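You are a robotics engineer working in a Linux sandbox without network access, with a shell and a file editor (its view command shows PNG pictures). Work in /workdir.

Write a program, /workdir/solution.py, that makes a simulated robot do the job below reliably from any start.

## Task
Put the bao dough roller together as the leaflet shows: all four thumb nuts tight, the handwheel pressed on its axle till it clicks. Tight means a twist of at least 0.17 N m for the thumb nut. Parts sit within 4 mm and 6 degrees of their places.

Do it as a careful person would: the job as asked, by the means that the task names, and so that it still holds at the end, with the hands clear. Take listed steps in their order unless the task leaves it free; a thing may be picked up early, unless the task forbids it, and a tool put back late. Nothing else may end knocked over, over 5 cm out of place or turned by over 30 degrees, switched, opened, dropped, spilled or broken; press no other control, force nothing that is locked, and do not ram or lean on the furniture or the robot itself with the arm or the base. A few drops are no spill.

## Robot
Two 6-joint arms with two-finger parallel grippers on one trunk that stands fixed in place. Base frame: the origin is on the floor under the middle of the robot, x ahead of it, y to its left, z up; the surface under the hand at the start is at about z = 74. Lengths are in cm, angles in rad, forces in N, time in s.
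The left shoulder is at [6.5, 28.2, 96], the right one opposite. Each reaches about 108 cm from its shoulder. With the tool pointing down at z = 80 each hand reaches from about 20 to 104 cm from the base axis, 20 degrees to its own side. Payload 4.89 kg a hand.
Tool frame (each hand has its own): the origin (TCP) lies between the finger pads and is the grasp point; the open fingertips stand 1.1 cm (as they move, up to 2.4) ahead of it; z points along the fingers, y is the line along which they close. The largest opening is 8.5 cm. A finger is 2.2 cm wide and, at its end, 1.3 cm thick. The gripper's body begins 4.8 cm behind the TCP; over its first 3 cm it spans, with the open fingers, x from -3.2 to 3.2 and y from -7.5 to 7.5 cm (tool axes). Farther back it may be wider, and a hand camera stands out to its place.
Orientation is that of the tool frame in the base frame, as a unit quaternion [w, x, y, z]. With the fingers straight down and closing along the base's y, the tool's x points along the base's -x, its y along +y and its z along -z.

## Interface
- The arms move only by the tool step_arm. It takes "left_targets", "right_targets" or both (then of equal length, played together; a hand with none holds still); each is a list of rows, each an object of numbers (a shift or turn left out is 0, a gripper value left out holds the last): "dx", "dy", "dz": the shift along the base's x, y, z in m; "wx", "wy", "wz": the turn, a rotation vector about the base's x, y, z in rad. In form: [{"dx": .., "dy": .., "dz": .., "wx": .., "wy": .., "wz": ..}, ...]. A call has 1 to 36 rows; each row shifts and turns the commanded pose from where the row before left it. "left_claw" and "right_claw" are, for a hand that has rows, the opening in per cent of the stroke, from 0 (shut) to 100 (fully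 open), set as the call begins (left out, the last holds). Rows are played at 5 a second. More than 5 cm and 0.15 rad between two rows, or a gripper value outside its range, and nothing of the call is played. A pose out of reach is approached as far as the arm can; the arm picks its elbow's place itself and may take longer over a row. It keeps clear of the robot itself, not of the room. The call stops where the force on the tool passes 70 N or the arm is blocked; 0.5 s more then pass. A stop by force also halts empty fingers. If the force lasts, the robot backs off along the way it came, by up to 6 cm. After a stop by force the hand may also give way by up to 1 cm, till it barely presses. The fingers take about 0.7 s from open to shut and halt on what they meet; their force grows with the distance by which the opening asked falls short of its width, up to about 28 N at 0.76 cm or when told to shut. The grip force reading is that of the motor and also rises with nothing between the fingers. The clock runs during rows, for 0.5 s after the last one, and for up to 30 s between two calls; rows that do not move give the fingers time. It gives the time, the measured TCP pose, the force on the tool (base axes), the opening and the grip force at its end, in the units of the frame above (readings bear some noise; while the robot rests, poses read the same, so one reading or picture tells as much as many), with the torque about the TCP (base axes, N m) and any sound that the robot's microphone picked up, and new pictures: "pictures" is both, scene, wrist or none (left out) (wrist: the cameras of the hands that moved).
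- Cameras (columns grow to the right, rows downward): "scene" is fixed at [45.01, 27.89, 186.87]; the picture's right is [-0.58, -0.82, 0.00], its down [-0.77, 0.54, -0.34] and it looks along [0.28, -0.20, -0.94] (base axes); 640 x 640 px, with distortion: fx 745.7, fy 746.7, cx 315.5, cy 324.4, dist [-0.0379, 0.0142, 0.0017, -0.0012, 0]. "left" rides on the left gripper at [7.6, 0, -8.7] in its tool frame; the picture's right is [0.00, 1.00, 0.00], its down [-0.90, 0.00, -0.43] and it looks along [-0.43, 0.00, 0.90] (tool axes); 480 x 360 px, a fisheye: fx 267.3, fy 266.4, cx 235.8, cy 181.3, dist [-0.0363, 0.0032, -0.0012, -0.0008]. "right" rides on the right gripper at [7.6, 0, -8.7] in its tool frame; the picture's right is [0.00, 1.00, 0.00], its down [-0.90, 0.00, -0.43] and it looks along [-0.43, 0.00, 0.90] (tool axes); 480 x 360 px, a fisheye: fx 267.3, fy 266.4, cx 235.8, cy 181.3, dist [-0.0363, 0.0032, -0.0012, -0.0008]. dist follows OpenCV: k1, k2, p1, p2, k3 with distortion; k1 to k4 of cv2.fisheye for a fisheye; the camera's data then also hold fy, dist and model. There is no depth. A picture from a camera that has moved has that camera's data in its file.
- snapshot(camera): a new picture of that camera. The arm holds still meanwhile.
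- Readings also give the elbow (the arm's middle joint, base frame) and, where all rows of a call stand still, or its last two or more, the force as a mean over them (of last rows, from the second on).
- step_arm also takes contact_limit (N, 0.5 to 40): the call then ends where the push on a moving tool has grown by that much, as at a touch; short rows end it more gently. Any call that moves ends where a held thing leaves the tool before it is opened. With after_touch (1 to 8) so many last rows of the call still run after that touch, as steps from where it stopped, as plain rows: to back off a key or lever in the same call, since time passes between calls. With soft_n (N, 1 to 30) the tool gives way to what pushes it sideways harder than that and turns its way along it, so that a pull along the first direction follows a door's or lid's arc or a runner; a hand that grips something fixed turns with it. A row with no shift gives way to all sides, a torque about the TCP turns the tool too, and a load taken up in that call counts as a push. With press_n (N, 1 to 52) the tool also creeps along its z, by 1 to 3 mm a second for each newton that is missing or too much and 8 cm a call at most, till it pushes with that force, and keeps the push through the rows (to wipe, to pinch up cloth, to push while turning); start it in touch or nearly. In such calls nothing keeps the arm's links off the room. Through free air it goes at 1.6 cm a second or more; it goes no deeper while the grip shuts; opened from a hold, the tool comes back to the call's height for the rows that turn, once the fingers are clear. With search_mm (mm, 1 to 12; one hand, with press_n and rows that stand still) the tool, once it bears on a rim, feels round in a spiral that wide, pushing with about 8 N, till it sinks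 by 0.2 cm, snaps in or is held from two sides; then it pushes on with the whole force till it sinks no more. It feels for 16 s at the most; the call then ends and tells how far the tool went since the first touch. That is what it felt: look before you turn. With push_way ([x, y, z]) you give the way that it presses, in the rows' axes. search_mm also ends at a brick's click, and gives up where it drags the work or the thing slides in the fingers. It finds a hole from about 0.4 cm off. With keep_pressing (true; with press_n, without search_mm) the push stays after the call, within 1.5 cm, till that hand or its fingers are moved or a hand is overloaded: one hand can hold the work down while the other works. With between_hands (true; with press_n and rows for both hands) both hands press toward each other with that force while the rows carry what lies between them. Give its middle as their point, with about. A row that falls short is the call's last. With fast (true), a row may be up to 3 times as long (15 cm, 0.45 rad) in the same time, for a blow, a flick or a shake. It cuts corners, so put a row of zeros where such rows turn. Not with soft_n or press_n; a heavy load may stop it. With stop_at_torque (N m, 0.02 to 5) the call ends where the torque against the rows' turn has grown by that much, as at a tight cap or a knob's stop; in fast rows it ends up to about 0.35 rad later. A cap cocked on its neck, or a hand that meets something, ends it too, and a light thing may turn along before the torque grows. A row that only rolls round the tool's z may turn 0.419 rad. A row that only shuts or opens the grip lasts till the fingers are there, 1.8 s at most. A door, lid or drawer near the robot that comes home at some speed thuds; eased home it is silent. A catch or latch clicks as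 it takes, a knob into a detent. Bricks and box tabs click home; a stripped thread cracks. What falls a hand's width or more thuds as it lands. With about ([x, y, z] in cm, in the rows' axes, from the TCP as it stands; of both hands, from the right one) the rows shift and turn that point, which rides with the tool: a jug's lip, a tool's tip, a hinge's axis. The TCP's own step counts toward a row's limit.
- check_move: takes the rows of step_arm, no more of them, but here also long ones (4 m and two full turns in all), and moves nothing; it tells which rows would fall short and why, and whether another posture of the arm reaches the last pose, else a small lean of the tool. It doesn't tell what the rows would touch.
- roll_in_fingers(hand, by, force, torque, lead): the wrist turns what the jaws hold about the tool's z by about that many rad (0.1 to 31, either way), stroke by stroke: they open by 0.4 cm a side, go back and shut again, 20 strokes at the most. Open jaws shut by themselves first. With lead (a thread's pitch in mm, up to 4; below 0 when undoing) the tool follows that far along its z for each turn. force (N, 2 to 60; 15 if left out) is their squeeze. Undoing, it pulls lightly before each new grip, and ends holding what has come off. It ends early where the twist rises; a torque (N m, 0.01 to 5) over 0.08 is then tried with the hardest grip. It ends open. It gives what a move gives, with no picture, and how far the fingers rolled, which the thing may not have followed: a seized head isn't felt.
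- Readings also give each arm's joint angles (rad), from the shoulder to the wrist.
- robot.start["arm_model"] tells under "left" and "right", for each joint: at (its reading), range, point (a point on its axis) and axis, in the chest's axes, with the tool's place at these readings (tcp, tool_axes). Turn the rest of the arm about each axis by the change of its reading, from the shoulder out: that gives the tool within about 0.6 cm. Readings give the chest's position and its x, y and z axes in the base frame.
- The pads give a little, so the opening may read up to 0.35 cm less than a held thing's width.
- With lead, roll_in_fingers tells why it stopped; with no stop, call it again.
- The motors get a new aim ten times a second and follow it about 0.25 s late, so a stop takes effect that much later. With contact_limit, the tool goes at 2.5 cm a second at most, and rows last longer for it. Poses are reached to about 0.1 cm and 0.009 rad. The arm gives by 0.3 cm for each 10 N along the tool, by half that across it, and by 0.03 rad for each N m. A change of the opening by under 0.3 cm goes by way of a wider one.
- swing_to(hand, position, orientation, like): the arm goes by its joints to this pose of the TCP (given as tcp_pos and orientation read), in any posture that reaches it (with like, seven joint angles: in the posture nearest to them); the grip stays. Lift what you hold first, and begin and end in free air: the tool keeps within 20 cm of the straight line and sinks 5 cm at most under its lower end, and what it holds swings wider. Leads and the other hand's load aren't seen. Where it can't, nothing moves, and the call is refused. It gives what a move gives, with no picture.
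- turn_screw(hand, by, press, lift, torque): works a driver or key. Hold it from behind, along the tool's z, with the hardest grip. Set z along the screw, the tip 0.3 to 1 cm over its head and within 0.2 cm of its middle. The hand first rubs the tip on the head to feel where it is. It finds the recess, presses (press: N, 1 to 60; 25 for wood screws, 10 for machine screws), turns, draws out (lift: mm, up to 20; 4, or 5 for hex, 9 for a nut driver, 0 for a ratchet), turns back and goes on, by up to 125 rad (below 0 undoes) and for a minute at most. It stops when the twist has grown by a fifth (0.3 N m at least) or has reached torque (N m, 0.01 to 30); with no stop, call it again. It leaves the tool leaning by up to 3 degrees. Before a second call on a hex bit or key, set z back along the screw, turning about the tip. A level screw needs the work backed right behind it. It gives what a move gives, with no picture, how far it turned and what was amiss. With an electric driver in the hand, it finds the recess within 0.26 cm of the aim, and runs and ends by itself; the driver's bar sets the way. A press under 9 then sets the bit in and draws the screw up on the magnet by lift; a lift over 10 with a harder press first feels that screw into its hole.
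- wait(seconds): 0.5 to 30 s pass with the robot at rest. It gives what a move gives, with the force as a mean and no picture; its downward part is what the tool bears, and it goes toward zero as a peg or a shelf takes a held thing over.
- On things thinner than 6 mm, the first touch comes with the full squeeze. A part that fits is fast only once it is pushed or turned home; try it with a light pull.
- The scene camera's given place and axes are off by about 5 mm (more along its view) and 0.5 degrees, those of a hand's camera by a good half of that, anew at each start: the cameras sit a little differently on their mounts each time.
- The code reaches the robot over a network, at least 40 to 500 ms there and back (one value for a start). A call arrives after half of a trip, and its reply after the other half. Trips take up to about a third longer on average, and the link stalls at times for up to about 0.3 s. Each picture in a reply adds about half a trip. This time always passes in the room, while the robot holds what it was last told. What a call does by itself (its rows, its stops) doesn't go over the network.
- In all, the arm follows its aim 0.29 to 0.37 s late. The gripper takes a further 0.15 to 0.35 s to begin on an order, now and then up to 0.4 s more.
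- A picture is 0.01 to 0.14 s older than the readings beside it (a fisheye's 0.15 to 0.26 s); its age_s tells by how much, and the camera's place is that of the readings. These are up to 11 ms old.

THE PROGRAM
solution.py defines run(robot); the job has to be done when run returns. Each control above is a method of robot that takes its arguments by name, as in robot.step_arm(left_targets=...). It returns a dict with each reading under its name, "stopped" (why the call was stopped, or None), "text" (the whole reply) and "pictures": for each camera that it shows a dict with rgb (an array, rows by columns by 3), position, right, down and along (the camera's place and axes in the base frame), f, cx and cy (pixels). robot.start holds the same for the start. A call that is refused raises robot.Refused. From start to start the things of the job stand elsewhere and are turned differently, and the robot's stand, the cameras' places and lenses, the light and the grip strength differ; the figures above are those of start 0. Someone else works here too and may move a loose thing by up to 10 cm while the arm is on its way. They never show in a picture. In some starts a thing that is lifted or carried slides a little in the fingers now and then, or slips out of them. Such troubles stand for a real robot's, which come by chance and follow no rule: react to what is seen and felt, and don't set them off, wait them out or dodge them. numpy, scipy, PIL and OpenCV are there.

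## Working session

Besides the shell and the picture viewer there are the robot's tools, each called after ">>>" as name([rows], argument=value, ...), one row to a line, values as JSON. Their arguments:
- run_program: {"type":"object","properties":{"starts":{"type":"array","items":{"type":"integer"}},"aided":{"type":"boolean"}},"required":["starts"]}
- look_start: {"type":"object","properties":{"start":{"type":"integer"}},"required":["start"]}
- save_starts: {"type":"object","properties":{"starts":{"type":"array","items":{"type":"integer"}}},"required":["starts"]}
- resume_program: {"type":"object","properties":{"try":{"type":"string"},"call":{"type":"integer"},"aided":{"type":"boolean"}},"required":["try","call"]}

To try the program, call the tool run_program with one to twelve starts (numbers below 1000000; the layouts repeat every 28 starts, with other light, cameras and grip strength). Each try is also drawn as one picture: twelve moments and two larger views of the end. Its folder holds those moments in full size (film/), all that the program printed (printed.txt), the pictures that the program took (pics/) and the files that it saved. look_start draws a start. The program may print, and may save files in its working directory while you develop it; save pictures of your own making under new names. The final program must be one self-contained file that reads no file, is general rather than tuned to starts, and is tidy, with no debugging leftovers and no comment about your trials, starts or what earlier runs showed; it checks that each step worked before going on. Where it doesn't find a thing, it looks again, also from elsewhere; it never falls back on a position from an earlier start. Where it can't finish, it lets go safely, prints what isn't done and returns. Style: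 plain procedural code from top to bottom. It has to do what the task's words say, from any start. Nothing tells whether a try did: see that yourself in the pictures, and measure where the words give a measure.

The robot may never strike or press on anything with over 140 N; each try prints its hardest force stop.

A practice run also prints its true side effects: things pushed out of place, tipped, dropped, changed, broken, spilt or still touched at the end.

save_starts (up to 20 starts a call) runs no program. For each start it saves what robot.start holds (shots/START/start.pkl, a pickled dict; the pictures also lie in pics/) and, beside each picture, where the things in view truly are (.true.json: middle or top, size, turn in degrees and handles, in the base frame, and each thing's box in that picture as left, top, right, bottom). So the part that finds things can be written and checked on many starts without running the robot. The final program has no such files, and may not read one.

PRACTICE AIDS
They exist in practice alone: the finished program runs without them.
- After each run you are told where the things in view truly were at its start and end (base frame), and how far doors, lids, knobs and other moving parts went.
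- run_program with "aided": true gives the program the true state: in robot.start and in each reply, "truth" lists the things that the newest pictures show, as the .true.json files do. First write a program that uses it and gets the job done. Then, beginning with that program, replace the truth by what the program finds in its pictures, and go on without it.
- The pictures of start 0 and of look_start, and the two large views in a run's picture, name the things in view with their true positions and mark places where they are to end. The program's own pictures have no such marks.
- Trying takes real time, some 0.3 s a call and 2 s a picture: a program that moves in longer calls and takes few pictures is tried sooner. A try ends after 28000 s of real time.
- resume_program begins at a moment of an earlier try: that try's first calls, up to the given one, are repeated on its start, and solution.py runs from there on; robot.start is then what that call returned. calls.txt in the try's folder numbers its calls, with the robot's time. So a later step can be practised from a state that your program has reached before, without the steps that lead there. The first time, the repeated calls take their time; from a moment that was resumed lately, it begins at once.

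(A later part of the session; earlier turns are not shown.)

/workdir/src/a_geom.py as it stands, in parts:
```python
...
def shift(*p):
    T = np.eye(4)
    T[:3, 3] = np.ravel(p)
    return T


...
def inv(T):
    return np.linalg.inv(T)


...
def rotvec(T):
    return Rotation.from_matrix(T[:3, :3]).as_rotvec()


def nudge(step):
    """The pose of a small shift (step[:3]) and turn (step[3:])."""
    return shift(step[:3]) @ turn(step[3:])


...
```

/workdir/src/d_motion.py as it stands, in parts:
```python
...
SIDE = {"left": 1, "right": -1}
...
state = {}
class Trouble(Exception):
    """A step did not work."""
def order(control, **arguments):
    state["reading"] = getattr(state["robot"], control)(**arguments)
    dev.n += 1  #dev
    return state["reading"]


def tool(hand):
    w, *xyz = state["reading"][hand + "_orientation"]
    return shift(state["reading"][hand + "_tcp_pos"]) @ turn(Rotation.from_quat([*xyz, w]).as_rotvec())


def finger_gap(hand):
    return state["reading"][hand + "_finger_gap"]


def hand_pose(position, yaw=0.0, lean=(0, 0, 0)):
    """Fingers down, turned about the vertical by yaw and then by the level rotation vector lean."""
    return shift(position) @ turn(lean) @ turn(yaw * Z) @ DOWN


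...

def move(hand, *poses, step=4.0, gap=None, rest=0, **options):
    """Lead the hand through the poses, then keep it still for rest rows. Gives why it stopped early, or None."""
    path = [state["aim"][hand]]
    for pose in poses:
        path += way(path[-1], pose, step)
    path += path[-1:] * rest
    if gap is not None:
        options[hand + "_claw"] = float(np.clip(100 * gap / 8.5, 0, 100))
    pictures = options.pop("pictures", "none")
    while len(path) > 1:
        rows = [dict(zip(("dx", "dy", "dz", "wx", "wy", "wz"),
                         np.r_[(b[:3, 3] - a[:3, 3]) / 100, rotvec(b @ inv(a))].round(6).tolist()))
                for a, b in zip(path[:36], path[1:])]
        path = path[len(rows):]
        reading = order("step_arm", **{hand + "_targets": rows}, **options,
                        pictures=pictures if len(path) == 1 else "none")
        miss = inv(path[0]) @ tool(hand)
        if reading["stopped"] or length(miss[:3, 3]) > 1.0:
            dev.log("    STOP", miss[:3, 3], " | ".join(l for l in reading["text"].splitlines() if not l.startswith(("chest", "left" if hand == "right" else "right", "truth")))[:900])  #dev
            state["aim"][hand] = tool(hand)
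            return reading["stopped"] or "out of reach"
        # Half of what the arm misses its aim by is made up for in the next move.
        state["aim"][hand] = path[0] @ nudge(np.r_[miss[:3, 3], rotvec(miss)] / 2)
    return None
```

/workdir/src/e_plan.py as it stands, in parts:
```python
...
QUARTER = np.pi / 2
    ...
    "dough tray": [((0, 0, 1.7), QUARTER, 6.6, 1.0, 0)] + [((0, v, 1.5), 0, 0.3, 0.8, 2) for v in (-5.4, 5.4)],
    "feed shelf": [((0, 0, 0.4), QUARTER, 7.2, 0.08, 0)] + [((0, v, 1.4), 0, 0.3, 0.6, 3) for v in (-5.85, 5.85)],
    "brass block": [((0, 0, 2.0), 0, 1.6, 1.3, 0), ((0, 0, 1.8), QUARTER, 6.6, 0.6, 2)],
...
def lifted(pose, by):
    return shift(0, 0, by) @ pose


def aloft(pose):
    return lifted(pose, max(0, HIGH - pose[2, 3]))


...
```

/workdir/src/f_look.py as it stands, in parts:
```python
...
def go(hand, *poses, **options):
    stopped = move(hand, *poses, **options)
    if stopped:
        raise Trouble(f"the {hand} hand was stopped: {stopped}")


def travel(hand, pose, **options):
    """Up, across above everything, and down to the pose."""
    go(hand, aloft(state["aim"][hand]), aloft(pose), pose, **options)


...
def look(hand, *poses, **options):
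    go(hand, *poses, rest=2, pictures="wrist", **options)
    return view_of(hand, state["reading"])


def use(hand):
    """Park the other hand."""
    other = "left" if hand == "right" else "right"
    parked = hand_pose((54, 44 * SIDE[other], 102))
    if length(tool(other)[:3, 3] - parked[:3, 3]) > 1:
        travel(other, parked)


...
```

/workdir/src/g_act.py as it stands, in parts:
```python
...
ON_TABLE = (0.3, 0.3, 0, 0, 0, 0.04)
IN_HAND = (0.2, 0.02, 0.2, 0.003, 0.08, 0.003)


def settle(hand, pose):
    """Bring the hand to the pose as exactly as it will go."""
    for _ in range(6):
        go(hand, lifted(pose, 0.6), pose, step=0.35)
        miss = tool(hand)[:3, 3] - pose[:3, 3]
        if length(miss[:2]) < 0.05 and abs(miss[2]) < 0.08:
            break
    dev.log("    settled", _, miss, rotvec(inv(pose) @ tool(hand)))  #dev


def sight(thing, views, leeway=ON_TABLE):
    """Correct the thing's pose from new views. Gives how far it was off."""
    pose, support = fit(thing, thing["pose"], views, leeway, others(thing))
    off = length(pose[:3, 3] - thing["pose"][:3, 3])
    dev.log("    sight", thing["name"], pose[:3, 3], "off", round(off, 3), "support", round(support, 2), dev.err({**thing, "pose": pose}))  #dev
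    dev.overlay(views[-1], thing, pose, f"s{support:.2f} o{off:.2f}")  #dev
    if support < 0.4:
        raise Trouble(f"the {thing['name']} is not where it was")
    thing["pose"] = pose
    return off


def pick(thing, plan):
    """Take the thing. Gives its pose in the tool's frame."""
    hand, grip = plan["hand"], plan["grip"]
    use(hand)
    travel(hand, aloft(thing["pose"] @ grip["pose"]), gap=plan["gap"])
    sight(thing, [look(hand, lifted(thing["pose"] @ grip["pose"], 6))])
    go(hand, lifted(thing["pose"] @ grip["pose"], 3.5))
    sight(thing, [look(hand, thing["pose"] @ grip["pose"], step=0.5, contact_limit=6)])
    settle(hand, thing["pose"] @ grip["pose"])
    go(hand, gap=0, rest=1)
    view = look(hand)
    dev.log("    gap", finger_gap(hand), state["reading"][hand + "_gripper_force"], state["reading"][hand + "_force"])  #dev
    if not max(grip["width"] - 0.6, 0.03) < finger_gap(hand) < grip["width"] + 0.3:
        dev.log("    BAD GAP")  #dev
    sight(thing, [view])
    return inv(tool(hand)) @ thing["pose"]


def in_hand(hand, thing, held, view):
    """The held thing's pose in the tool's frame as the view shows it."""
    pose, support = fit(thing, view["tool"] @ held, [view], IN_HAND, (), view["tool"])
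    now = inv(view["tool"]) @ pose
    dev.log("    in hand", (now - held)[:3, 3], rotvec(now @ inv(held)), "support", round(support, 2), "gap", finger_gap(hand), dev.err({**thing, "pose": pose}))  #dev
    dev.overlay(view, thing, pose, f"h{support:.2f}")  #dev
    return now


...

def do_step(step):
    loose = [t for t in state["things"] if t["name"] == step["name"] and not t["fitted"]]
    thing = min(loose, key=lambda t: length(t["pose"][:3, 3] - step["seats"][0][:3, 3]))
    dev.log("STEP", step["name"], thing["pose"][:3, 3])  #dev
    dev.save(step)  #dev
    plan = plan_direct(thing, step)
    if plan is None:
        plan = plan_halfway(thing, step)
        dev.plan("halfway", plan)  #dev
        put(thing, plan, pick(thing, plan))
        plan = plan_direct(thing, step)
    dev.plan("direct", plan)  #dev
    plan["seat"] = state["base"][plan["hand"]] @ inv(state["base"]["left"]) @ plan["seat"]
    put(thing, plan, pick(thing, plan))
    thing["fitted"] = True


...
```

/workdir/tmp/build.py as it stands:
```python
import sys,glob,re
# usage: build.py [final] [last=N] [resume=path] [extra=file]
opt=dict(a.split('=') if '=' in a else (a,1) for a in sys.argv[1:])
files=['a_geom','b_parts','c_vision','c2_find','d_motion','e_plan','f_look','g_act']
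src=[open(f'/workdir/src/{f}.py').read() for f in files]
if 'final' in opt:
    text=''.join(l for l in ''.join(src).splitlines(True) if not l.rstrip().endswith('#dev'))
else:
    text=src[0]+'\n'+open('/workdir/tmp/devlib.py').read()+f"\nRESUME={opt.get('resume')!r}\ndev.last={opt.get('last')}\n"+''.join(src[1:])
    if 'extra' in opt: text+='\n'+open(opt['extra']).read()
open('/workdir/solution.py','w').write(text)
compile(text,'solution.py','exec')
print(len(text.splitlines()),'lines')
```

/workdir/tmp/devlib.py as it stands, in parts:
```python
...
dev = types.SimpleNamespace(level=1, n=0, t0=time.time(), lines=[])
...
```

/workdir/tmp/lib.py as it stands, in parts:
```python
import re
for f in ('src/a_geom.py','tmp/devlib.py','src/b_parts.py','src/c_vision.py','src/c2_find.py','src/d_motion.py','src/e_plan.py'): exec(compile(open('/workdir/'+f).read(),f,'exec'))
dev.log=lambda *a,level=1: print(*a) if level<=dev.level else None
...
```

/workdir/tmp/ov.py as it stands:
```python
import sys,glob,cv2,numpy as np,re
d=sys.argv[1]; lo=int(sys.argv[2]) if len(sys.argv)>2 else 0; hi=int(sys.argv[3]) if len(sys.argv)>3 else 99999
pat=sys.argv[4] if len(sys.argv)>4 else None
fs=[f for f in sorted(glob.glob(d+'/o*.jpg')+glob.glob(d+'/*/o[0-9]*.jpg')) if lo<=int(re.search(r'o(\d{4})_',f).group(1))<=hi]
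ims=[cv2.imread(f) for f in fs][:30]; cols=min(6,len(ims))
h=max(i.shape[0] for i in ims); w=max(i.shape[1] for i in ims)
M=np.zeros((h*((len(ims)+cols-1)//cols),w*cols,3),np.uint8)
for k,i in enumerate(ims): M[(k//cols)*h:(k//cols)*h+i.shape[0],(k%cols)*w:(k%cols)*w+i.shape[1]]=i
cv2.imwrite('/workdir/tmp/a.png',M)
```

View /workdir/tmp/a.png

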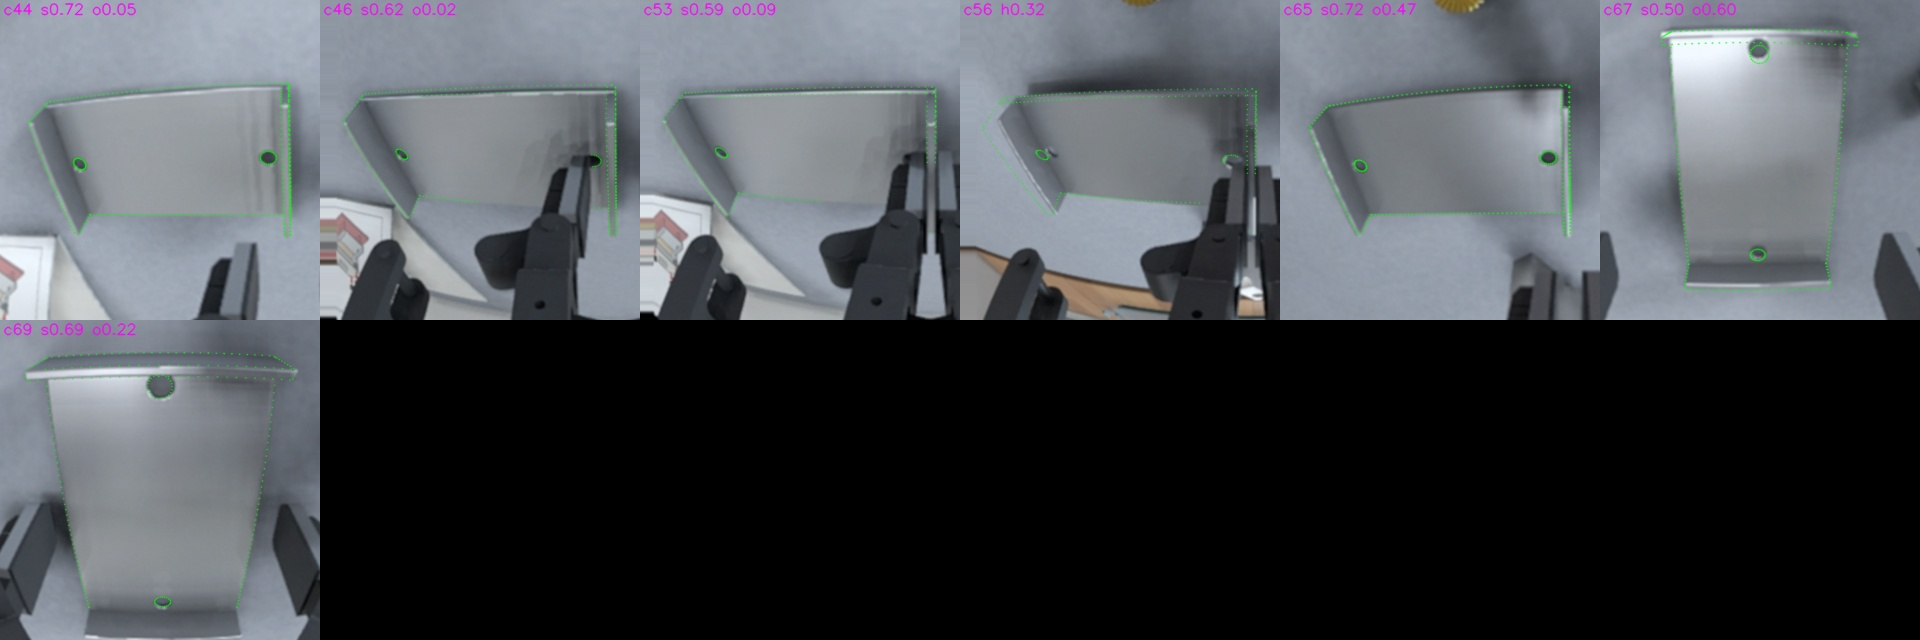

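```bash
cd /workdir; python3 - <<'EOF'
p='src/e_plan.py'; s=open(p).read()
s=s.replace('''[((0, 0, 0.4), QUARTER, 7.2, 0.08, 0)] + [((0, v, 1.4), 0, 0.3, 0.6, 3) for v in (-5.85, 5.85)],''','''[((u, v, 1.3), 0, 0.3, 0.52, 0) for u in (-1.7, 1.7) for v in (-5.85, 5.85)]
    + [((0, v, 1.0), QUARTER, 7.2, 0.15, 2) for v in (-5.5, 5.5)],''')
open(p,'w').write(s)
p='src/g_act.py'; s=open(p).read()
s=s.replace('IN_HAND = (0.2, 0.02, 0.2, 0.003, 0.08, 0.003)','IN_HAND = (0.15, 0.02, 0.3, 0.02, 0.04, 0.003)')
open(p,'w').write(s)
p='src/d_motion.py'; s=open(p).read()
s=s.replace('''" | ".join(l for l in reading["text"].splitlines() if not l.startswith(("chest", "left" if hand == "right" else "right", "truth")))[:900])''','''reading[hand + "_force"], reading[hand + "_moment"], finger_gap(hand), " | ".join(l for l in reading["text"].splitlines() if not l.startswith(("chest", "left", "right", "truth", "t:")))[:200])''')
open(p,'w').write(s)
EOF
python3 tmp/build.py last=11 resume=/workdir/runs/016_start7/state01_c42.pkl
```

```text
1031 lines
```

>>> resume_program(try="016_start7", call=42, aided=true)

```text
start 7: the program crashed; ended at 362 s after 113 calls; force stops 0; side effects: dr white0 is still touched; picture: runs/019_start7/film.png
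truly, at the start (base frame, cm): brass block middle [76.1, 31.4, 75.3], turned 74.0 degrees; brass block middle [77.7, 19.9, 75.3], turned -112.0 degrees; white block middle [62.6, 2.0, 76.0], turned 6.0 degrees; white block middle [84.4, 36.6, 76.0], turned -144.0 degrees; black block middle [65.5, 24.8, 75.2], turned 10.0 degrees; black block middle [95.4, -5.6, 75.2], turned 136.0 degrees; wooden roller middle [66.4, -15.0, 76.3], turned -17.0 degrees; steel roller middle [72.4, -18.1, 76.3], turned -17.0 degrees; finger guard middle [83.7, -35.3, 75.0], turned -79.0 degrees; feed shelf middle [99.6, 33.6, 75.0], turned 92.0 degrees; dough tray middle [97.3, 13.7, 75.1], turned 170.0 degrees; thumb nut middle [88.0, -14.2, 74.7], turned -107.0 degrees; thumb nut middle [87.5, 17.9, 74.7], turned -12.0 degrees; thumb nut middle [84.7, -19.9, 74.7], turned -143.0 degrees; thumb nut middle [81.3, -12.3, 74.7], turned -23.0 degrees; handwheel middle [96.5, -29.8, 76.1], turned 32.0 degrees
truly, at the end (base frame, cm): brass block middle [79.6, -5.0, 76.1], turned 89.0 degrees; brass block middle [79.5, 9.1, 76.1], turned -90.0 degrees; white block middle [79.6, 8.9, 86.0], turned 90.0 degrees; white block middle [84.4, 36.6, 76.0], turned -144.0 degrees; black block middle [65.5, 24.8, 75.2], turned 10.0 degrees; black block middle [95.4, -5.6, 75.2], turned 136.0 degrees; wooden roller middle [79.6, 1.9, 77.4], turned 0.0 degrees; steel roller middle [72.3, -18.1, 76.3], turned -18.0 degrees; finger guard middle [83.7, -35.3, 75.0], turned -79.0 degrees; feed shelf middle [72.4, 2.1, 79.6], turned 91.0 degrees; dough tray middle [86.9, 2.1, 75.9], turned 89.0 degrees; thumb nut middle [88.0, -14.2, 74.7], turned -107.0 degrees; thumb nut middle [87.5, 17.9, 74.7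], turned -12.0 degrees; thumb nut middle [84.7, -19.9, 74.7], turned -143.0 degrees; thumb nut middle [81.3, -12.3, 74.7], turned -23.0 degrees; handwheel middle [96.5, -29.8, 76.1], turned 32.0 degrees
Traceback (most recent call last):
  File "solution.py", line 1031, in run
    do_step(step)
    ~~~~~~~^^^^^^
  File "solution.py", line 1018, in do_step
    put(thing, plan, pick(thing, plan))
    ~~~^^^^^^^^^^^^^^^^^^^^^^^^^^^^^^^^
  File "solution.py", line 997, in put
    raise Trouble(f"the {thing['name']} does not go down")
<run_path>.Trouble: the white block does not go down
```

```bash
cd /workdir/runs/019_start7; grep -v candidate log.txt | cut -c1-170 | tr -s ' ' ; python3 /workdir/tmp/ov.py . 0
```

```text
[ 120.4 c42] STEP feed shelf [99.582 33.614 74. ]
[ 120.4 c42] plan direct left tilt 8 width 0.3 gap 2.1 drop 0.0 seat [72.398 2.029 78.6 ]
[ 127.6 c44] sight feed shelf [99.566 33.596 74. ] off 0.024 support 0.76 err [-0.03 -0. 0. ] tilt 0
[ 132.1 c46] sight feed shelf [99.589 33.586 74. ] off 0.025 support 0.7 err [-0.01 -0.01 0. ] tilt 0
[ 137.9 c49] settled 2 [0.037 0.025 0.048] [-0.002 -0.001 0.001]
[ 141.1 c51] gap 0.28 27.5 [-0.6, 0.6, -0.2]
[ 141.1 c51] sight feed shelf [99.666 33.611 74. ] off 0.081 support 0.59 err [0.07 0.01 0. ] tilt 0
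[ 149.7 c54] in hand [-0.105 0.026 0.207] [-0.008 -0.001 -0.001] support 0.7 gap 0.28 err [ 0.16 0.02 -0.11] tilt 1
[ 155.2 c57] settled 2 [-0.037 0.018 0.016] [-0.002 -0.003 0.006]
[ 157.7 c58] down [0.1 0.043 0.797] [2.7, 0.7, 2.4] None
[ 158.9 c59] down [0.14 0.024 0.401] [5.2, 0.4, 1.0] None
[ 160.7 c60] down [0.188 0.063 0.095] [7.3, -1.5, 2.0] None
[ 166.2 c63] sight feed shelf [72.64 2.131 78.308] off 0.392 support 0.83 err [ 0.24 0.04 -0.29] tilt 0
[ 166.2 c63] STEP brass block [77.656 19.949 74. ]
[ 166.2 c63] plan direct left tilt 0 width 1.6 gap 3.4 drop 2.4 seat [79.502 9.025 74.8 ]
[ 171.4 c65] sight brass block [77.732 19.905 74. ] off 0.088 support 0.75 err [0.03 0.01 0. ] tilt 0
[ 175.8 c67] sight brass block [77.773 19.873 74. ] off 0.052 support 0.75 err [ 0.07 -0.03 0. ] tilt 0
[ 185.1 c72] settled 4 [-0.023 0.007 -0. ] [-0.002 0.002 -0.002]
[ 188.2 c74] gap 1.59 31.6 [-0.6, -0.1, 0.6]
[ 188.2 c74] sight brass block [77.766 19.908 74. ] off 0.036 support 0.71 err [0.07 0.01 0. ] tilt 0
[ 194.3 c77] in hand [-0.048 -0.007 0.031] [ 0.003 -0.011 0. ] support 0.74 gap 1.59 err [ 0.08 0.01 -0.09] tilt 0
[ 201.5 c81] settled 3 [ 0.012 -0.036 -0.011] [-0. 0.002 -0.001]
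[ 203.9 c82] down [ 0.075 -0.014 10.209] [-0.1, 0.7, -1.4] None
[ 207.9 c83] down [ 0.035 -0.056 2.8 ] [-0.6, 0.6, -1.3] None
[ 209.7 c84] down [0.067 0.024 2.44 ] [0.4, -0.3, -2.7] None
[ 214.3 c87] sight brass block [79.537 9.055 74.883] off 0.095 support 0.68 err [ 0.04 -0.03 0.08] tilt 0
[ 214.3 c87] STEP brass block [76.117 31.446 74. ]
[ 214.3 c87] plan direct left tilt 0 width 1.6 gap 3.4 drop 2.4 seat [79.495 -4.975 74.8 ]
[ 220.3 c89] sight brass block [76.161 31.39 74. ] off 0.071 support 0.77 err [ 0.06 -0.01 0. ] tilt 0
[ 224.6 c91] sight brass block [76.198 31.389 74. ] off 0.038 support 0.74 err [ 0.1 -0.01 0. ] tilt 0
[ 230.3 c94] settled 2 [ 0.032 0.001 -0.02 ] [-0.002 -0.002 -0. ]
[ 233.3 c96] gap 1.59 31.9 [0.9, -0.7, 0.4]
[ 233.3 c96] sight brass block [76.242 31.472 74. ] off 0.094 support 0.69 err [ 0.04 -0.03 0. ] tilt 0
[ 241.0 c99] in hand [ 0.025 0.028 -0.031] [-0.007 -0.005 0. ] support 0.67 gap 1.59 err [0.04 0.09 0.06] tilt 0
[ 250.2 c104] settled 4 [ 0.004 0.015 -0.049] [0.003 0.001 0.004]
[ 252.6 c105] down [ 0.1 0.014 10.211] [-0.2, 0.1, -0.9] None
[ 256.6 c106] down [ 0.07 -0.017 2.831] [0.1, 0.0, -1.7] None
[ 258.3 c107] down [ 0.06 -0.057 2.361] [-0.1, 0.3, -1.7] None
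[ 263.4 c110] sight brass block [79.645 -4.978 74.717] off 0.172 support 0.72 err [ 0.05 0.02 -0.08] tilt 0
[ 263.4 c110] STEP wooden roller [ 66.536 -14.965 74.5 ]
[ 263.4 c110] plan direct right tilt 0 width 3.6 gap 5.4 drop 0.0 seat [79.498 2.025 75.6 ]
[ 274.5 c113] sight wooden roller [ 66.44 -14.945 74.5 ] off 0.098 support 0.71 err [ 0.04 0.06 -0. ] tilt 90
[ 279.0 c115] sight wooden roller [ 66.426 -14.937 74.5 ] off 0.016 support 0.59 err [ 0.03 0.06 -0. ] tilt 90
[ 290.2 c121] settled 5 [-0.106 -0.053 -0.14 ] [ 0. 0.003 -0.002]
[ 294.0 c123] gap 3.55 31.5 [0.0, -0.4, 0.0]
[ 294.0 c123] sight wooden roller [ 66.375 -14.925 74.5 ] off 0.052 support 0.59 err [-0.03 0.07 -0. ] tilt 90
[ 301.5 c126] in hand [ 0.052 0.005 -0.122] [-0.001 0.005 0. ] support 0.73 gap 3.55 err [-0.04 0.01 0.13] tilt 90
[ 312.4 c132] settled 5 [ 0.031 -0.126 -0.017] [ 0. -0.002 0.004]
[ 314.8 c133] down [0.012 0.139 1.123] [-1.0, -0.3, -3.1] None
[ 316.2 c134] down [ 0.081 -0.017 0.393] [0.4, -0.2, -1.8] None
[ 317.8 c135] down [ 0.1 -0.055 0.093] [-0.8, 0.0, 1.3] None
[ 322.4 c138] sight wooden roller [79.579 1.934 75.62 ] off 0.092 support 0.76 err [-0.02 0.04 0.02] tilt 90
[ 322.4 c138] STEP white block [62.668 1.983 74. ]
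[ 322.4 c138] plan direct left tilt 0 width 1.6 gap 3.4 drop 0.0 seat [79.502 9.025 77.4 ]
[ 333.4 c141] sight white block [62.626 1.957 74. ] off 0.049 support 0.85 err [ 0.03 -0.04 0. ] tilt 0
[ 337.9 c143] sight white block [62.637 1.954 74. ] off 0.012 support 0.74 err [ 0.04 -0.05 0. ] tilt 0
[ 340.0 c144] settled 0 [0.043 0.016 0.03 ] [ 0.006 0. -0.003]
[ 343.0 c146] gap 1.57 31.5 [0.3, 0.1, -0.4]
[ 343.0 c146] sight white block [62.698 1.944 74. ] off 0.061 support 0.74 err [-0. -0.06 0. ] tilt 0
[ 350.5 c149] in hand [ 0.038 0.015 -0.078] [-0.002 0.001 0. ] support 0.74 gap 1.57 err [0.07 0.06 0.1 ] tilt 0
[ 357.7 c153] settled 3 [ 0.01 -0.026 -0.051] [ 0.003 -0.004 0.006]
[ 360.1 c154] down [ 0.118 -0.059 7.549] [-0.7, -0.5, -0.8] None
[ 361.7 c155] STOP [-0.083 -0.079 -6.318] [0.3, 1.0, -0.5] [0.0, 0.03, -0.02] 1.57 stopped in row 4 (left hand): the force on the tool changed by as much as was aske
[ 361.7 c155] down [ 0.088 -0.049 6.719] [0.3, 1.0, -0.5] stopped in row 4 (left hand): the force on the tool changed by as much as was asked; the commanded pose no
```

```bash
cd /workdir; cat > tmp/x_hyst.py <<'EOF'
def run(robot):
    state.update(robot=robot, reading=robot.start, aim={})
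    for h in SIDE: state["aim"][h] = tool(h)
    for h,y in (('left',9),('right',-5)):
      use(h)
      P=hand_pose((79,y,94),1.57*SIDE[h])
      move(h,P,rest=2)
      cmd=np.zeros(3); ref=tool(h)[:3,3]
      def st(dzs,**o):
        rows=[dict(dz=d/100) for d in dzs]
        order("step_arm",**{h+'_targets':rows},**o); cmd[2]+=sum(dzs)
        return (100*(tool(h)[:3,3]-ref-cmd)).round().astype(int).tolist()
      for rep in range(2):
        dev.log('updown  ',[st([.3,.3,-.3,-.3]) for k in range(4)])
        dev.log('slow CL ',[st([-.15]*2,contact_limit=6) for k in range(8)]); st([1.2,1.8,-.3,-.3])
        dev.log('slow    ',[st([-.15]*2) for k in range(8)]); st([1.2,1.8,-.3,-.3])
        dev.log('0.3     ',[st([-.3]) for k in range(8)]); st([1.2,1.8,-.3,-.3])
        dev.log('longdown',[st([1,1,-.5,-.5,-.5,-.25,-.25]) for k in range(4)])
        dev.log('0.25 CL ',[st([-.25]*2,contact_limit=6) for k in range(5)]); st([1.3,1.8,-.3,-.3])
EOF
python3 tmp/build.py extra=tmp/x_hyst.py
```

```text
1051 lines
```

>>> run_program(starts=[7], aided=true)

```text
start 7: the program ran to its end; ended at 265 s after 168 calls; force stops 0; side effects: none; picture: runs/020_start7/film.png
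truly, at the start (base frame, cm): brass block middle [76.1, 31.4, 75.3], turned 74.0 degrees; brass block middle [77.7, 19.9, 75.3], turned -112.0 degrees; white block middle [62.6, 2.0, 76.0], turned 6.0 degrees; white block middle [84.4, 36.6, 76.0], turned -144.0 degrees; black block middle [65.5, 24.8, 75.2], turned 10.0 degrees; black block middle [95.4, -5.6, 75.2], turned 136.0 degrees; wooden roller middle [66.4, -15.0, 76.3], turned -17.0 degrees; steel roller middle [72.4, -18.1, 76.3], turned -17.0 degrees; finger guard middle [83.7, -35.3, 75.0], turned -79.0 degrees; feed shelf middle [99.6, 33.6, 75.0], turned 92.0 degrees; dough tray middle [97.3, 13.7, 75.1], turned 170.0 degrees; thumb nut middle [88.0, -14.2, 74.7], turned -107.0 degrees; thumb nut middle [87.5, 17.9, 74.7], turned -12.0 degrees; thumb nut middle [84.7, -19.9, 74.7], turned -143.0 degrees; thumb nut middle [81.3, -12.3, 74.7], turned -23.0 degrees; handwheel middle [96.5, -29.8, 76.1], turned 32.0 degrees
truly, at the end (base frame, cm): brass block middle [76.1, 31.4, 75.3], turned 74.0 degrees; brass block middle [77.7, 19.9, 75.3], turned -112.0 degrees; white block middle [62.6, 2.0, 76.0], turned 6.0 degrees; white block middle [84.4, 36.6, 76.0], turned -144.0 degrees; black block middle [65.5, 24.8, 75.2], turned 10.0 degrees; black block middle [95.4, -5.6, 75.2], turned 136.0 degrees; wooden roller middle [66.4, -15.0, 76.3], turned -17.0 degrees; steel roller middle [72.4, -18.1, 76.3], turned -17.0 degrees; finger guard middle [83.7, -35.3, 75.0], turned -79.0 degrees; feed shelf middle [99.6, 33.6, 75.0], turned 92.0 degrees; dough tray middle [97.3, 13.7, 75.1], turned 170.0 degrees; thumb nut middle [88.0, -14.2, 74.7], turned -107.0 degrees; thumb nut middle [87.5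, 17.9, 74.7], turned -12.0 degrees; thumb nut middle [84.7, -19.9, 74.7], turned -143.0 degrees; thumb nut middle [81.3, -12.3, 74.7], turned -23.0 degrees; handwheel middle [96.5, -29.8, 76.1], turned 32.0 degrees
```

```bash
cd /workdir; cut -c15- runs/020_start7/log.txt | tr -d ',' 
```

```text
pdown   [[-10 15 -3] [6 15 -2] [8 14 5] [9 12 9]]
slow CL  [[11 13 0] [11 6 5] [9 15 9] [2 3 0] [3 6 -2] [13 11 0] [13 11 2] [8 7 6]]
slow     [[5 14 15] [9 14 9] [2 1 3] [10 9 6] [16 10 9] [20 2 4] [11 0 6] [9 14 -3]]
0.3      [[8 10 -1] [8 8 9] [17 14 1] [16 18 3] [14 15 2] [10 4 2] [11 5 2] [18 9 1]]
longdown [[15 -2 7] [2 4 4] [-1 4 -2] [18 3 8]]
0.25 CL  [[15 6 -1] [14 6 14] [7 13 8] [16 3 6] [14 4 2]]
updown   [[9 16 0] [-1 9 6] [12 29 1] [0 16 1]]
slow CL  [[6 9 12] [11 11 5] [3 5 3] [17 15 7] [22 4 4] [12 13 12] [16 20 10] [6 11 9]]
slow     [[7 14 12] [7 12 7] [7 15 0] [14 24 7] [15 14 9] [7 32 9] [6 29 2] [4 12 5]]
0.3      [[-1 15 -3] [11 20 -3] [1 16 -4] [7 5 5] [3 5 -2] [3 4 1] [0 13 2] [-1 13 -1]]
longdown [[4 11 15] [-3 15 6] [5 6 6] [15 22 8]]
0.25 CL  [[12 10 1] [9 9 7] [-6 11 2] [7 17 -1] [7 14 9]]
updown   [[21 -5 17] [28 0 21] [20 -5 19] [13 10 15]]
slow CL  [[16 7 23] [24 0 17] [23 -1 23] [23 0 24] [23 -2 10] [24 2 10] [24 -1 16] [28 5 12]]
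 slow     [[23 0 26] [24 1 26] [31 7 22] [23 -1 17] [15 -2 17] [31 4 25] [31 6 17] [34 -4 23]]
 0.3      [[20 -7 23] [29 1 13] [29 -2 13] [22 7 3] [31 13 13] [28 -3 14] [26 -2 13] [27 -3 21]]
 longdown [[23 -6 23] [29 -1 11] [29 0 14] [30 -2 13]]
 0.25 CL  [[40 3 19] [27 8 14] [33 -1 14] [32 -2 15] [25 -7 24]]
 updown   [[21 1 18] [26 -8 25] [24 -8 9] [29 7 13]]
 slow CL  [[22 0 16] [21 0 6] [37 -2 16] [32 3 18] [31 3 17] [28 1 11] [26 3 22] [22 -4 23]]
 slow     [[30 -6 14] [22 -11 13] [22 -9 16] [9 -4 13] [23 3 21] [37 -10 22] [29 -1 20] [30 -2 16]]
 0.3      [[25 9 21] [25 8 15] [26 8 12] [31 -1 7] [22 -5 5] [31 -4 12] [29 -3 9] [28 -5 11]]
 longdown [[27 -4 21] [22 -3 16] [20 -1 25] [22 -5 13]]
 0.25 CL  [[31 1 23] [32 -2 27] [16 -1 14] [19 -1 13] [26 4 19]]
```

```bash
cd /workdir; python3 - <<'EOF'
p='src/d_motion.py'; s=open(p).read()
s=s.replace('''def move(hand, *poses, step=4.0, gap=None, rest=0, **options):
    """Lead the hand through the poses, then keep it still for rest rows. Gives why it stopped early, or None."""''','''def move(hand, *poses, step=4.0, gap=None, rest=0, gain=0.5, **options):
    """Lead the hand through the poses, then keep it still for rest rows. Gives why it stopped early, or None.

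    The share gain of what the arm misses its aim by is made up for in the next move.
    """''')
s=s.replace('''        # Half of what the arm misses its aim by is made up for in the next move.
        state["aim"][hand] = path[0] @ nudge(np.r_[miss[:3, 3], rotvec(miss)] / 2)''','''        state["aim"][hand] = path[0] @ nudge(gain * np.r_[miss[:3, 3], rotvec(miss)])''')
s=s.replace('''    path += path[-1:] * rest
''','''    path += path[-1:] * rest
''')
open(p,'w').write(s)
p='src/g_act.py'; s=open(p).read()
i=s.index('def settle'); j=s.index('def sight')
s=s[:i]+'''def approach(hand, pose, way=Z):
    """Come to the pose in short stages, so that the arm's steady error is averaged out."""
    for k in range(1, 6):
        go(hand, shift(0.3 * (5 - k) * way) @ pose, gain=1 / k)
    dev.log("    approached", (tool(hand) - pose)[:3, 3], rotvec(inv(pose) @ tool(hand)))  #dev


'''+s[j:]
s=s.replace('''    settle(hand, thing["pose"] @ grip["pose"])
    go(hand, gap=0, rest=1)
''','''    go(hand, thing["pose"] @ grip["pose"])
    go(hand, gap=0, rest=1, gain=0)
''').replace("view = look(hand)\n","view = look(hand, gain=0)\n")
s=s.replace('''"gap", finger_gap(hand), dev.err({**thing, "pose": pose}))  #dev''','''"gap", finger_gap(hand), dev.err({**thing, "pose": pose}), "prior", dev.err({**thing, "pose": view["tool"] @ held}))  #dev''')
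i=s.index('def put'); j=s.index('def do_step')
s=s[:i]+'''def lower(hand, seat, held, height, step, limit):
    """Lower the held thing to this height over its seat, or till it bears on something. Gives the height reached."""
    move(hand, lifted(seat, height) @ inv(held), step=step, gain=0.2, contact_limit=limit)
    dev.log("    down", (tool(hand) @ held - seat)[:3, 3], state["reading"][hand + "_force"])  #dev
    return (tool(hand) @ held - seat)[2, 3]


def put(thing, plan, held):
    hand, seat, entry, drop = plan["hand"], plan["seat"], plan["entry"], plan["drop"]
    go(hand, lifted(tool(hand), 2), step=1)
    travel(hand, aloft(seat @ inv(held)))
    held = in_hand(hand, thing, held, look(hand, lifted(seat, entry + 2) @ inv(held), step=2))
    inside = max(entry - 0.7, drop)
    for k in range(8):
        aim = shift(0.05 * np.sqrt(k) * np.array([np.cos(2.4 * k), np.sin(2.4 * k), 0])) @ seat
        approach(hand, lifted(aim, entry + 0.3) @ inv(held))
        height = lower(hand, aim, held, inside, 0.15, 10)
        if height < inside + 0.3 + plan.get("slack", 0):
            break
    else:
        raise Trouble(f"the {thing['name']} does not go in")
    for _ in range(3):
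        if height > drop + 0.7:
            height = lower(hand, aim, held, drop + 0.4, 0.4, 18)
    height = lower(hand, aim, held, drop - 0.05, 0.15, 10)
    if height > drop + 0.3 + plan.get("slack", 0):
        raise Trouble(f"the {thing['name']} does not go down")
    go(hand, gap=min(plan["grip"]["width"] + 0.5, 8.5), rest=1, gain=0)
    go(hand, lifted(state["aim"][hand], 2), step=1)
    thing["pose"] = seat
    sight(thing, [look(hand, lifted(tool(hand), 4))], (0.2, 0.2, 0.1, 0.01, 0.01, 0.02))
    thing["pose"] = seat


'''+s[j:]
open(p,'w').write(s)
EOF
ls runs/019_start7/state*
python3 tmp/build.py last=11 resume=/workdir/runs/019_start7/state05_c138.pkl
```

```text
runs/019_start7/state01_c42.pkl
runs/019_start7/state02_c63.pkl
runs/019_start7/state03_c87.pkl
runs/019_start7/state04_c110.pkl
runs/019_start7/state05_c138.pkl
1043 lines
```

>>> resume_program(try="019_start7", call=138, aided=true)

```text
start 7: the program crashed; ended at 327 s after 2 calls; force stops 0; side effects: none; picture: runs/021_start7/film.png
truly, at the start (base frame, cm): brass block middle [76.1, 31.4, 75.3], turned 74.0 degrees; brass block middle [77.7, 19.9, 75.3], turned -112.0 degrees; white block middle [62.6, 2.0, 76.0], turned 6.0 degrees; white block middle [84.4, 36.6, 76.0], turned -144.0 degrees; black block middle [65.5, 24.8, 75.2], turned 10.0 degrees; black block middle [95.4, -5.6, 75.2], turned 136.0 degrees; wooden roller middle [66.4, -15.0, 76.3], turned -17.0 degrees; steel roller middle [72.4, -18.1, 76.3], turned -17.0 degrees; finger guard middle [83.7, -35.3, 75.0], turned -79.0 degrees; feed shelf middle [99.6, 33.6, 75.0], turned 92.0 degrees; dough tray middle [97.3, 13.7, 75.1], turned 170.0 degrees; thumb nut middle [88.0, -14.2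, 74.7], turned -107.0 degrees; thumb nut middle [87.5, 17.9, 74.7], turned -12.0 degrees; thumb nut middle [84.7, -19.9, 74.7], turned -143.0 degrees; thumb nut middle [81.3, -12.3, 74.7], turned -23.0 degrees; handwheel middle [96.5, -29.8, 76.1], turned 32.0 degrees
truly, at the end (base frame, cm): brass block middle [76.1, 31.4, 75.3], turned 74.0 degrees; brass block middle [77.7, 19.9, 75.3], turned -112.0 degrees; white block middle [62.6, 2.0, 76.0], turned 6.0 degrees; white block middle [84.4, 36.6, 76.0], turned -144.0 degrees; black block middle [65.5, 24.8, 75.2], turned 10.0 degrees; black block middle [95.4, -5.6, 75.2], turned 136.0 degrees; wooden roller middle [79.8, 2.0, 76.6], turned -1.0 degrees; steel roller middle [72.2, -18.1, 76.3], turned -18.0 degrees; finger guard middle [83.7, -35.3, 75.0], turned -79.0 degrees; feed shelf middle [98.3, 35.4, 75.0], turned 83.0 degrees; dough tray middle [86.9, 2.1, 75.9], turned 89.0 degrees; thumb nut middle [88.0, -14.2, 74.7], turned -107.0 degrees; thumb nut middle [87.5, 17.9, 74.7], turned -12.0 degrees; thumb nut middle [84.7, -19.9, 74.7], turned -143.0 degrees; thumb nut middle [81.3, -12.3, 74.7], turned -23.0 degrees; handwheel middle [96.5, -29.8, 76.1], turned 32.0 degrees
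Traceback (most recent call last):
  File "solution.py", line 1043, in run
    do_step(step)
    ~~~~~~~^^^^^^
  File "solution.py", line 1030, in do_step
    put(thing, plan, pick(thing, plan))
                     ~~~~^^^^^^^^^^^^^
  File "solution.py", line 960, in pick
    travel(hand, aloft(thing["pose"] @ grip["pose"]), gap=plan["gap"])
    ~~~~~~^^^^^^^^^^^^^^^^^^^^^^^^^^^^^^^^^^^^^^^^^^^^^^^^^^^^^^^^^^^^
  File "solution.py", line 870, in travel
    go(hand, aloft(state["aim"][hand]), aloft(pose), pose, **options)
    ~~^^^^^^^^^^^^^^^^^^^^^^^^^^^^^^^^^^^^^^^^^^^^^^^^^^^^^^^^^^^^^^^
  File "solution.py", line 865, in go
    raise Trouble(f"the {hand} hand was stopped: {stopped}")
<run_path>.Trouble: the left hand was stopped: out of reach
```

```bash
cd /workdir/runs/021_start7; grep -v candidate log.txt | cut -c10-190 | tr -s ' ' | grep -v "sight.*74\. ]" ; python3 /workdir/tmp/ov.py . 0
```

```text
c138] STEP white block [62.668 1.983 74. ]
c138] plan direct left tilt 0 width 1.6 gap 3.4 drop 0.0 seat [79.502 9.025 77.4 ]
c140] STOP [34.894 21.56 0.47 ] [0.5, 0.2, 0.0] [-0.01, 0.01, -0.04] 3.37 Traceback (most recent call last):
  File "/workdir/tmp/ov.py", line 6, in <module>
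    h=max(i.shape[0] for i in ims); w=max(i.shape[1] for i in ims)
ValueError: max() iterable argument is empty
```

```bash
cd /workdir; ls; ls src tmp runs; wc -l src/*.py tmp/devlib.py
```

```text
pics
runs
shots
solution.py
src
start0
tmp
runs:
003_start1
004_start0
005_start0
006_start0
007_start0
008_start0
009_start13
009_start19
009_start22
009_start27
009_start3
009_start7
010_start7
011_start7
012_start7
013_start7
014_start7
015_start7
016_start7
017_start7
018_start7
019_start7
020_start7
021_start7

src:
a_geom.py
b_parts.py
c2_find.py
c_vision.py
d_motion.py
e_plan.py
f_look.py
g_act.py

tmp:
a.png
b.png
base_lib.py
build.py
cad.py
cal0.pkl
cal1.pkl
cam.py
dev.py
devlib.py
layouts.pkl
lib.py
m0.png
m12.png
m18.png
m24.png
m6.png
ov.py
survey_run.py
t1.py
t2.py
t3.py
t4.py
t5.py
t6.py
views13.pkl
views19.pkl
views22.pkl
views27.pkl
views3.pkl
views7.pkl
x_hyst.py
  143 src/a_geom.py
  101 src/b_parts.py
  131 src/c2_find.py
  156 src/c_vision.py
   87 src/d_motion.py
  162 src/e_plan.py
   76 src/f_look.py
  115 src/g_act.py
   68 tmp/devlib.py
 1039 total
```

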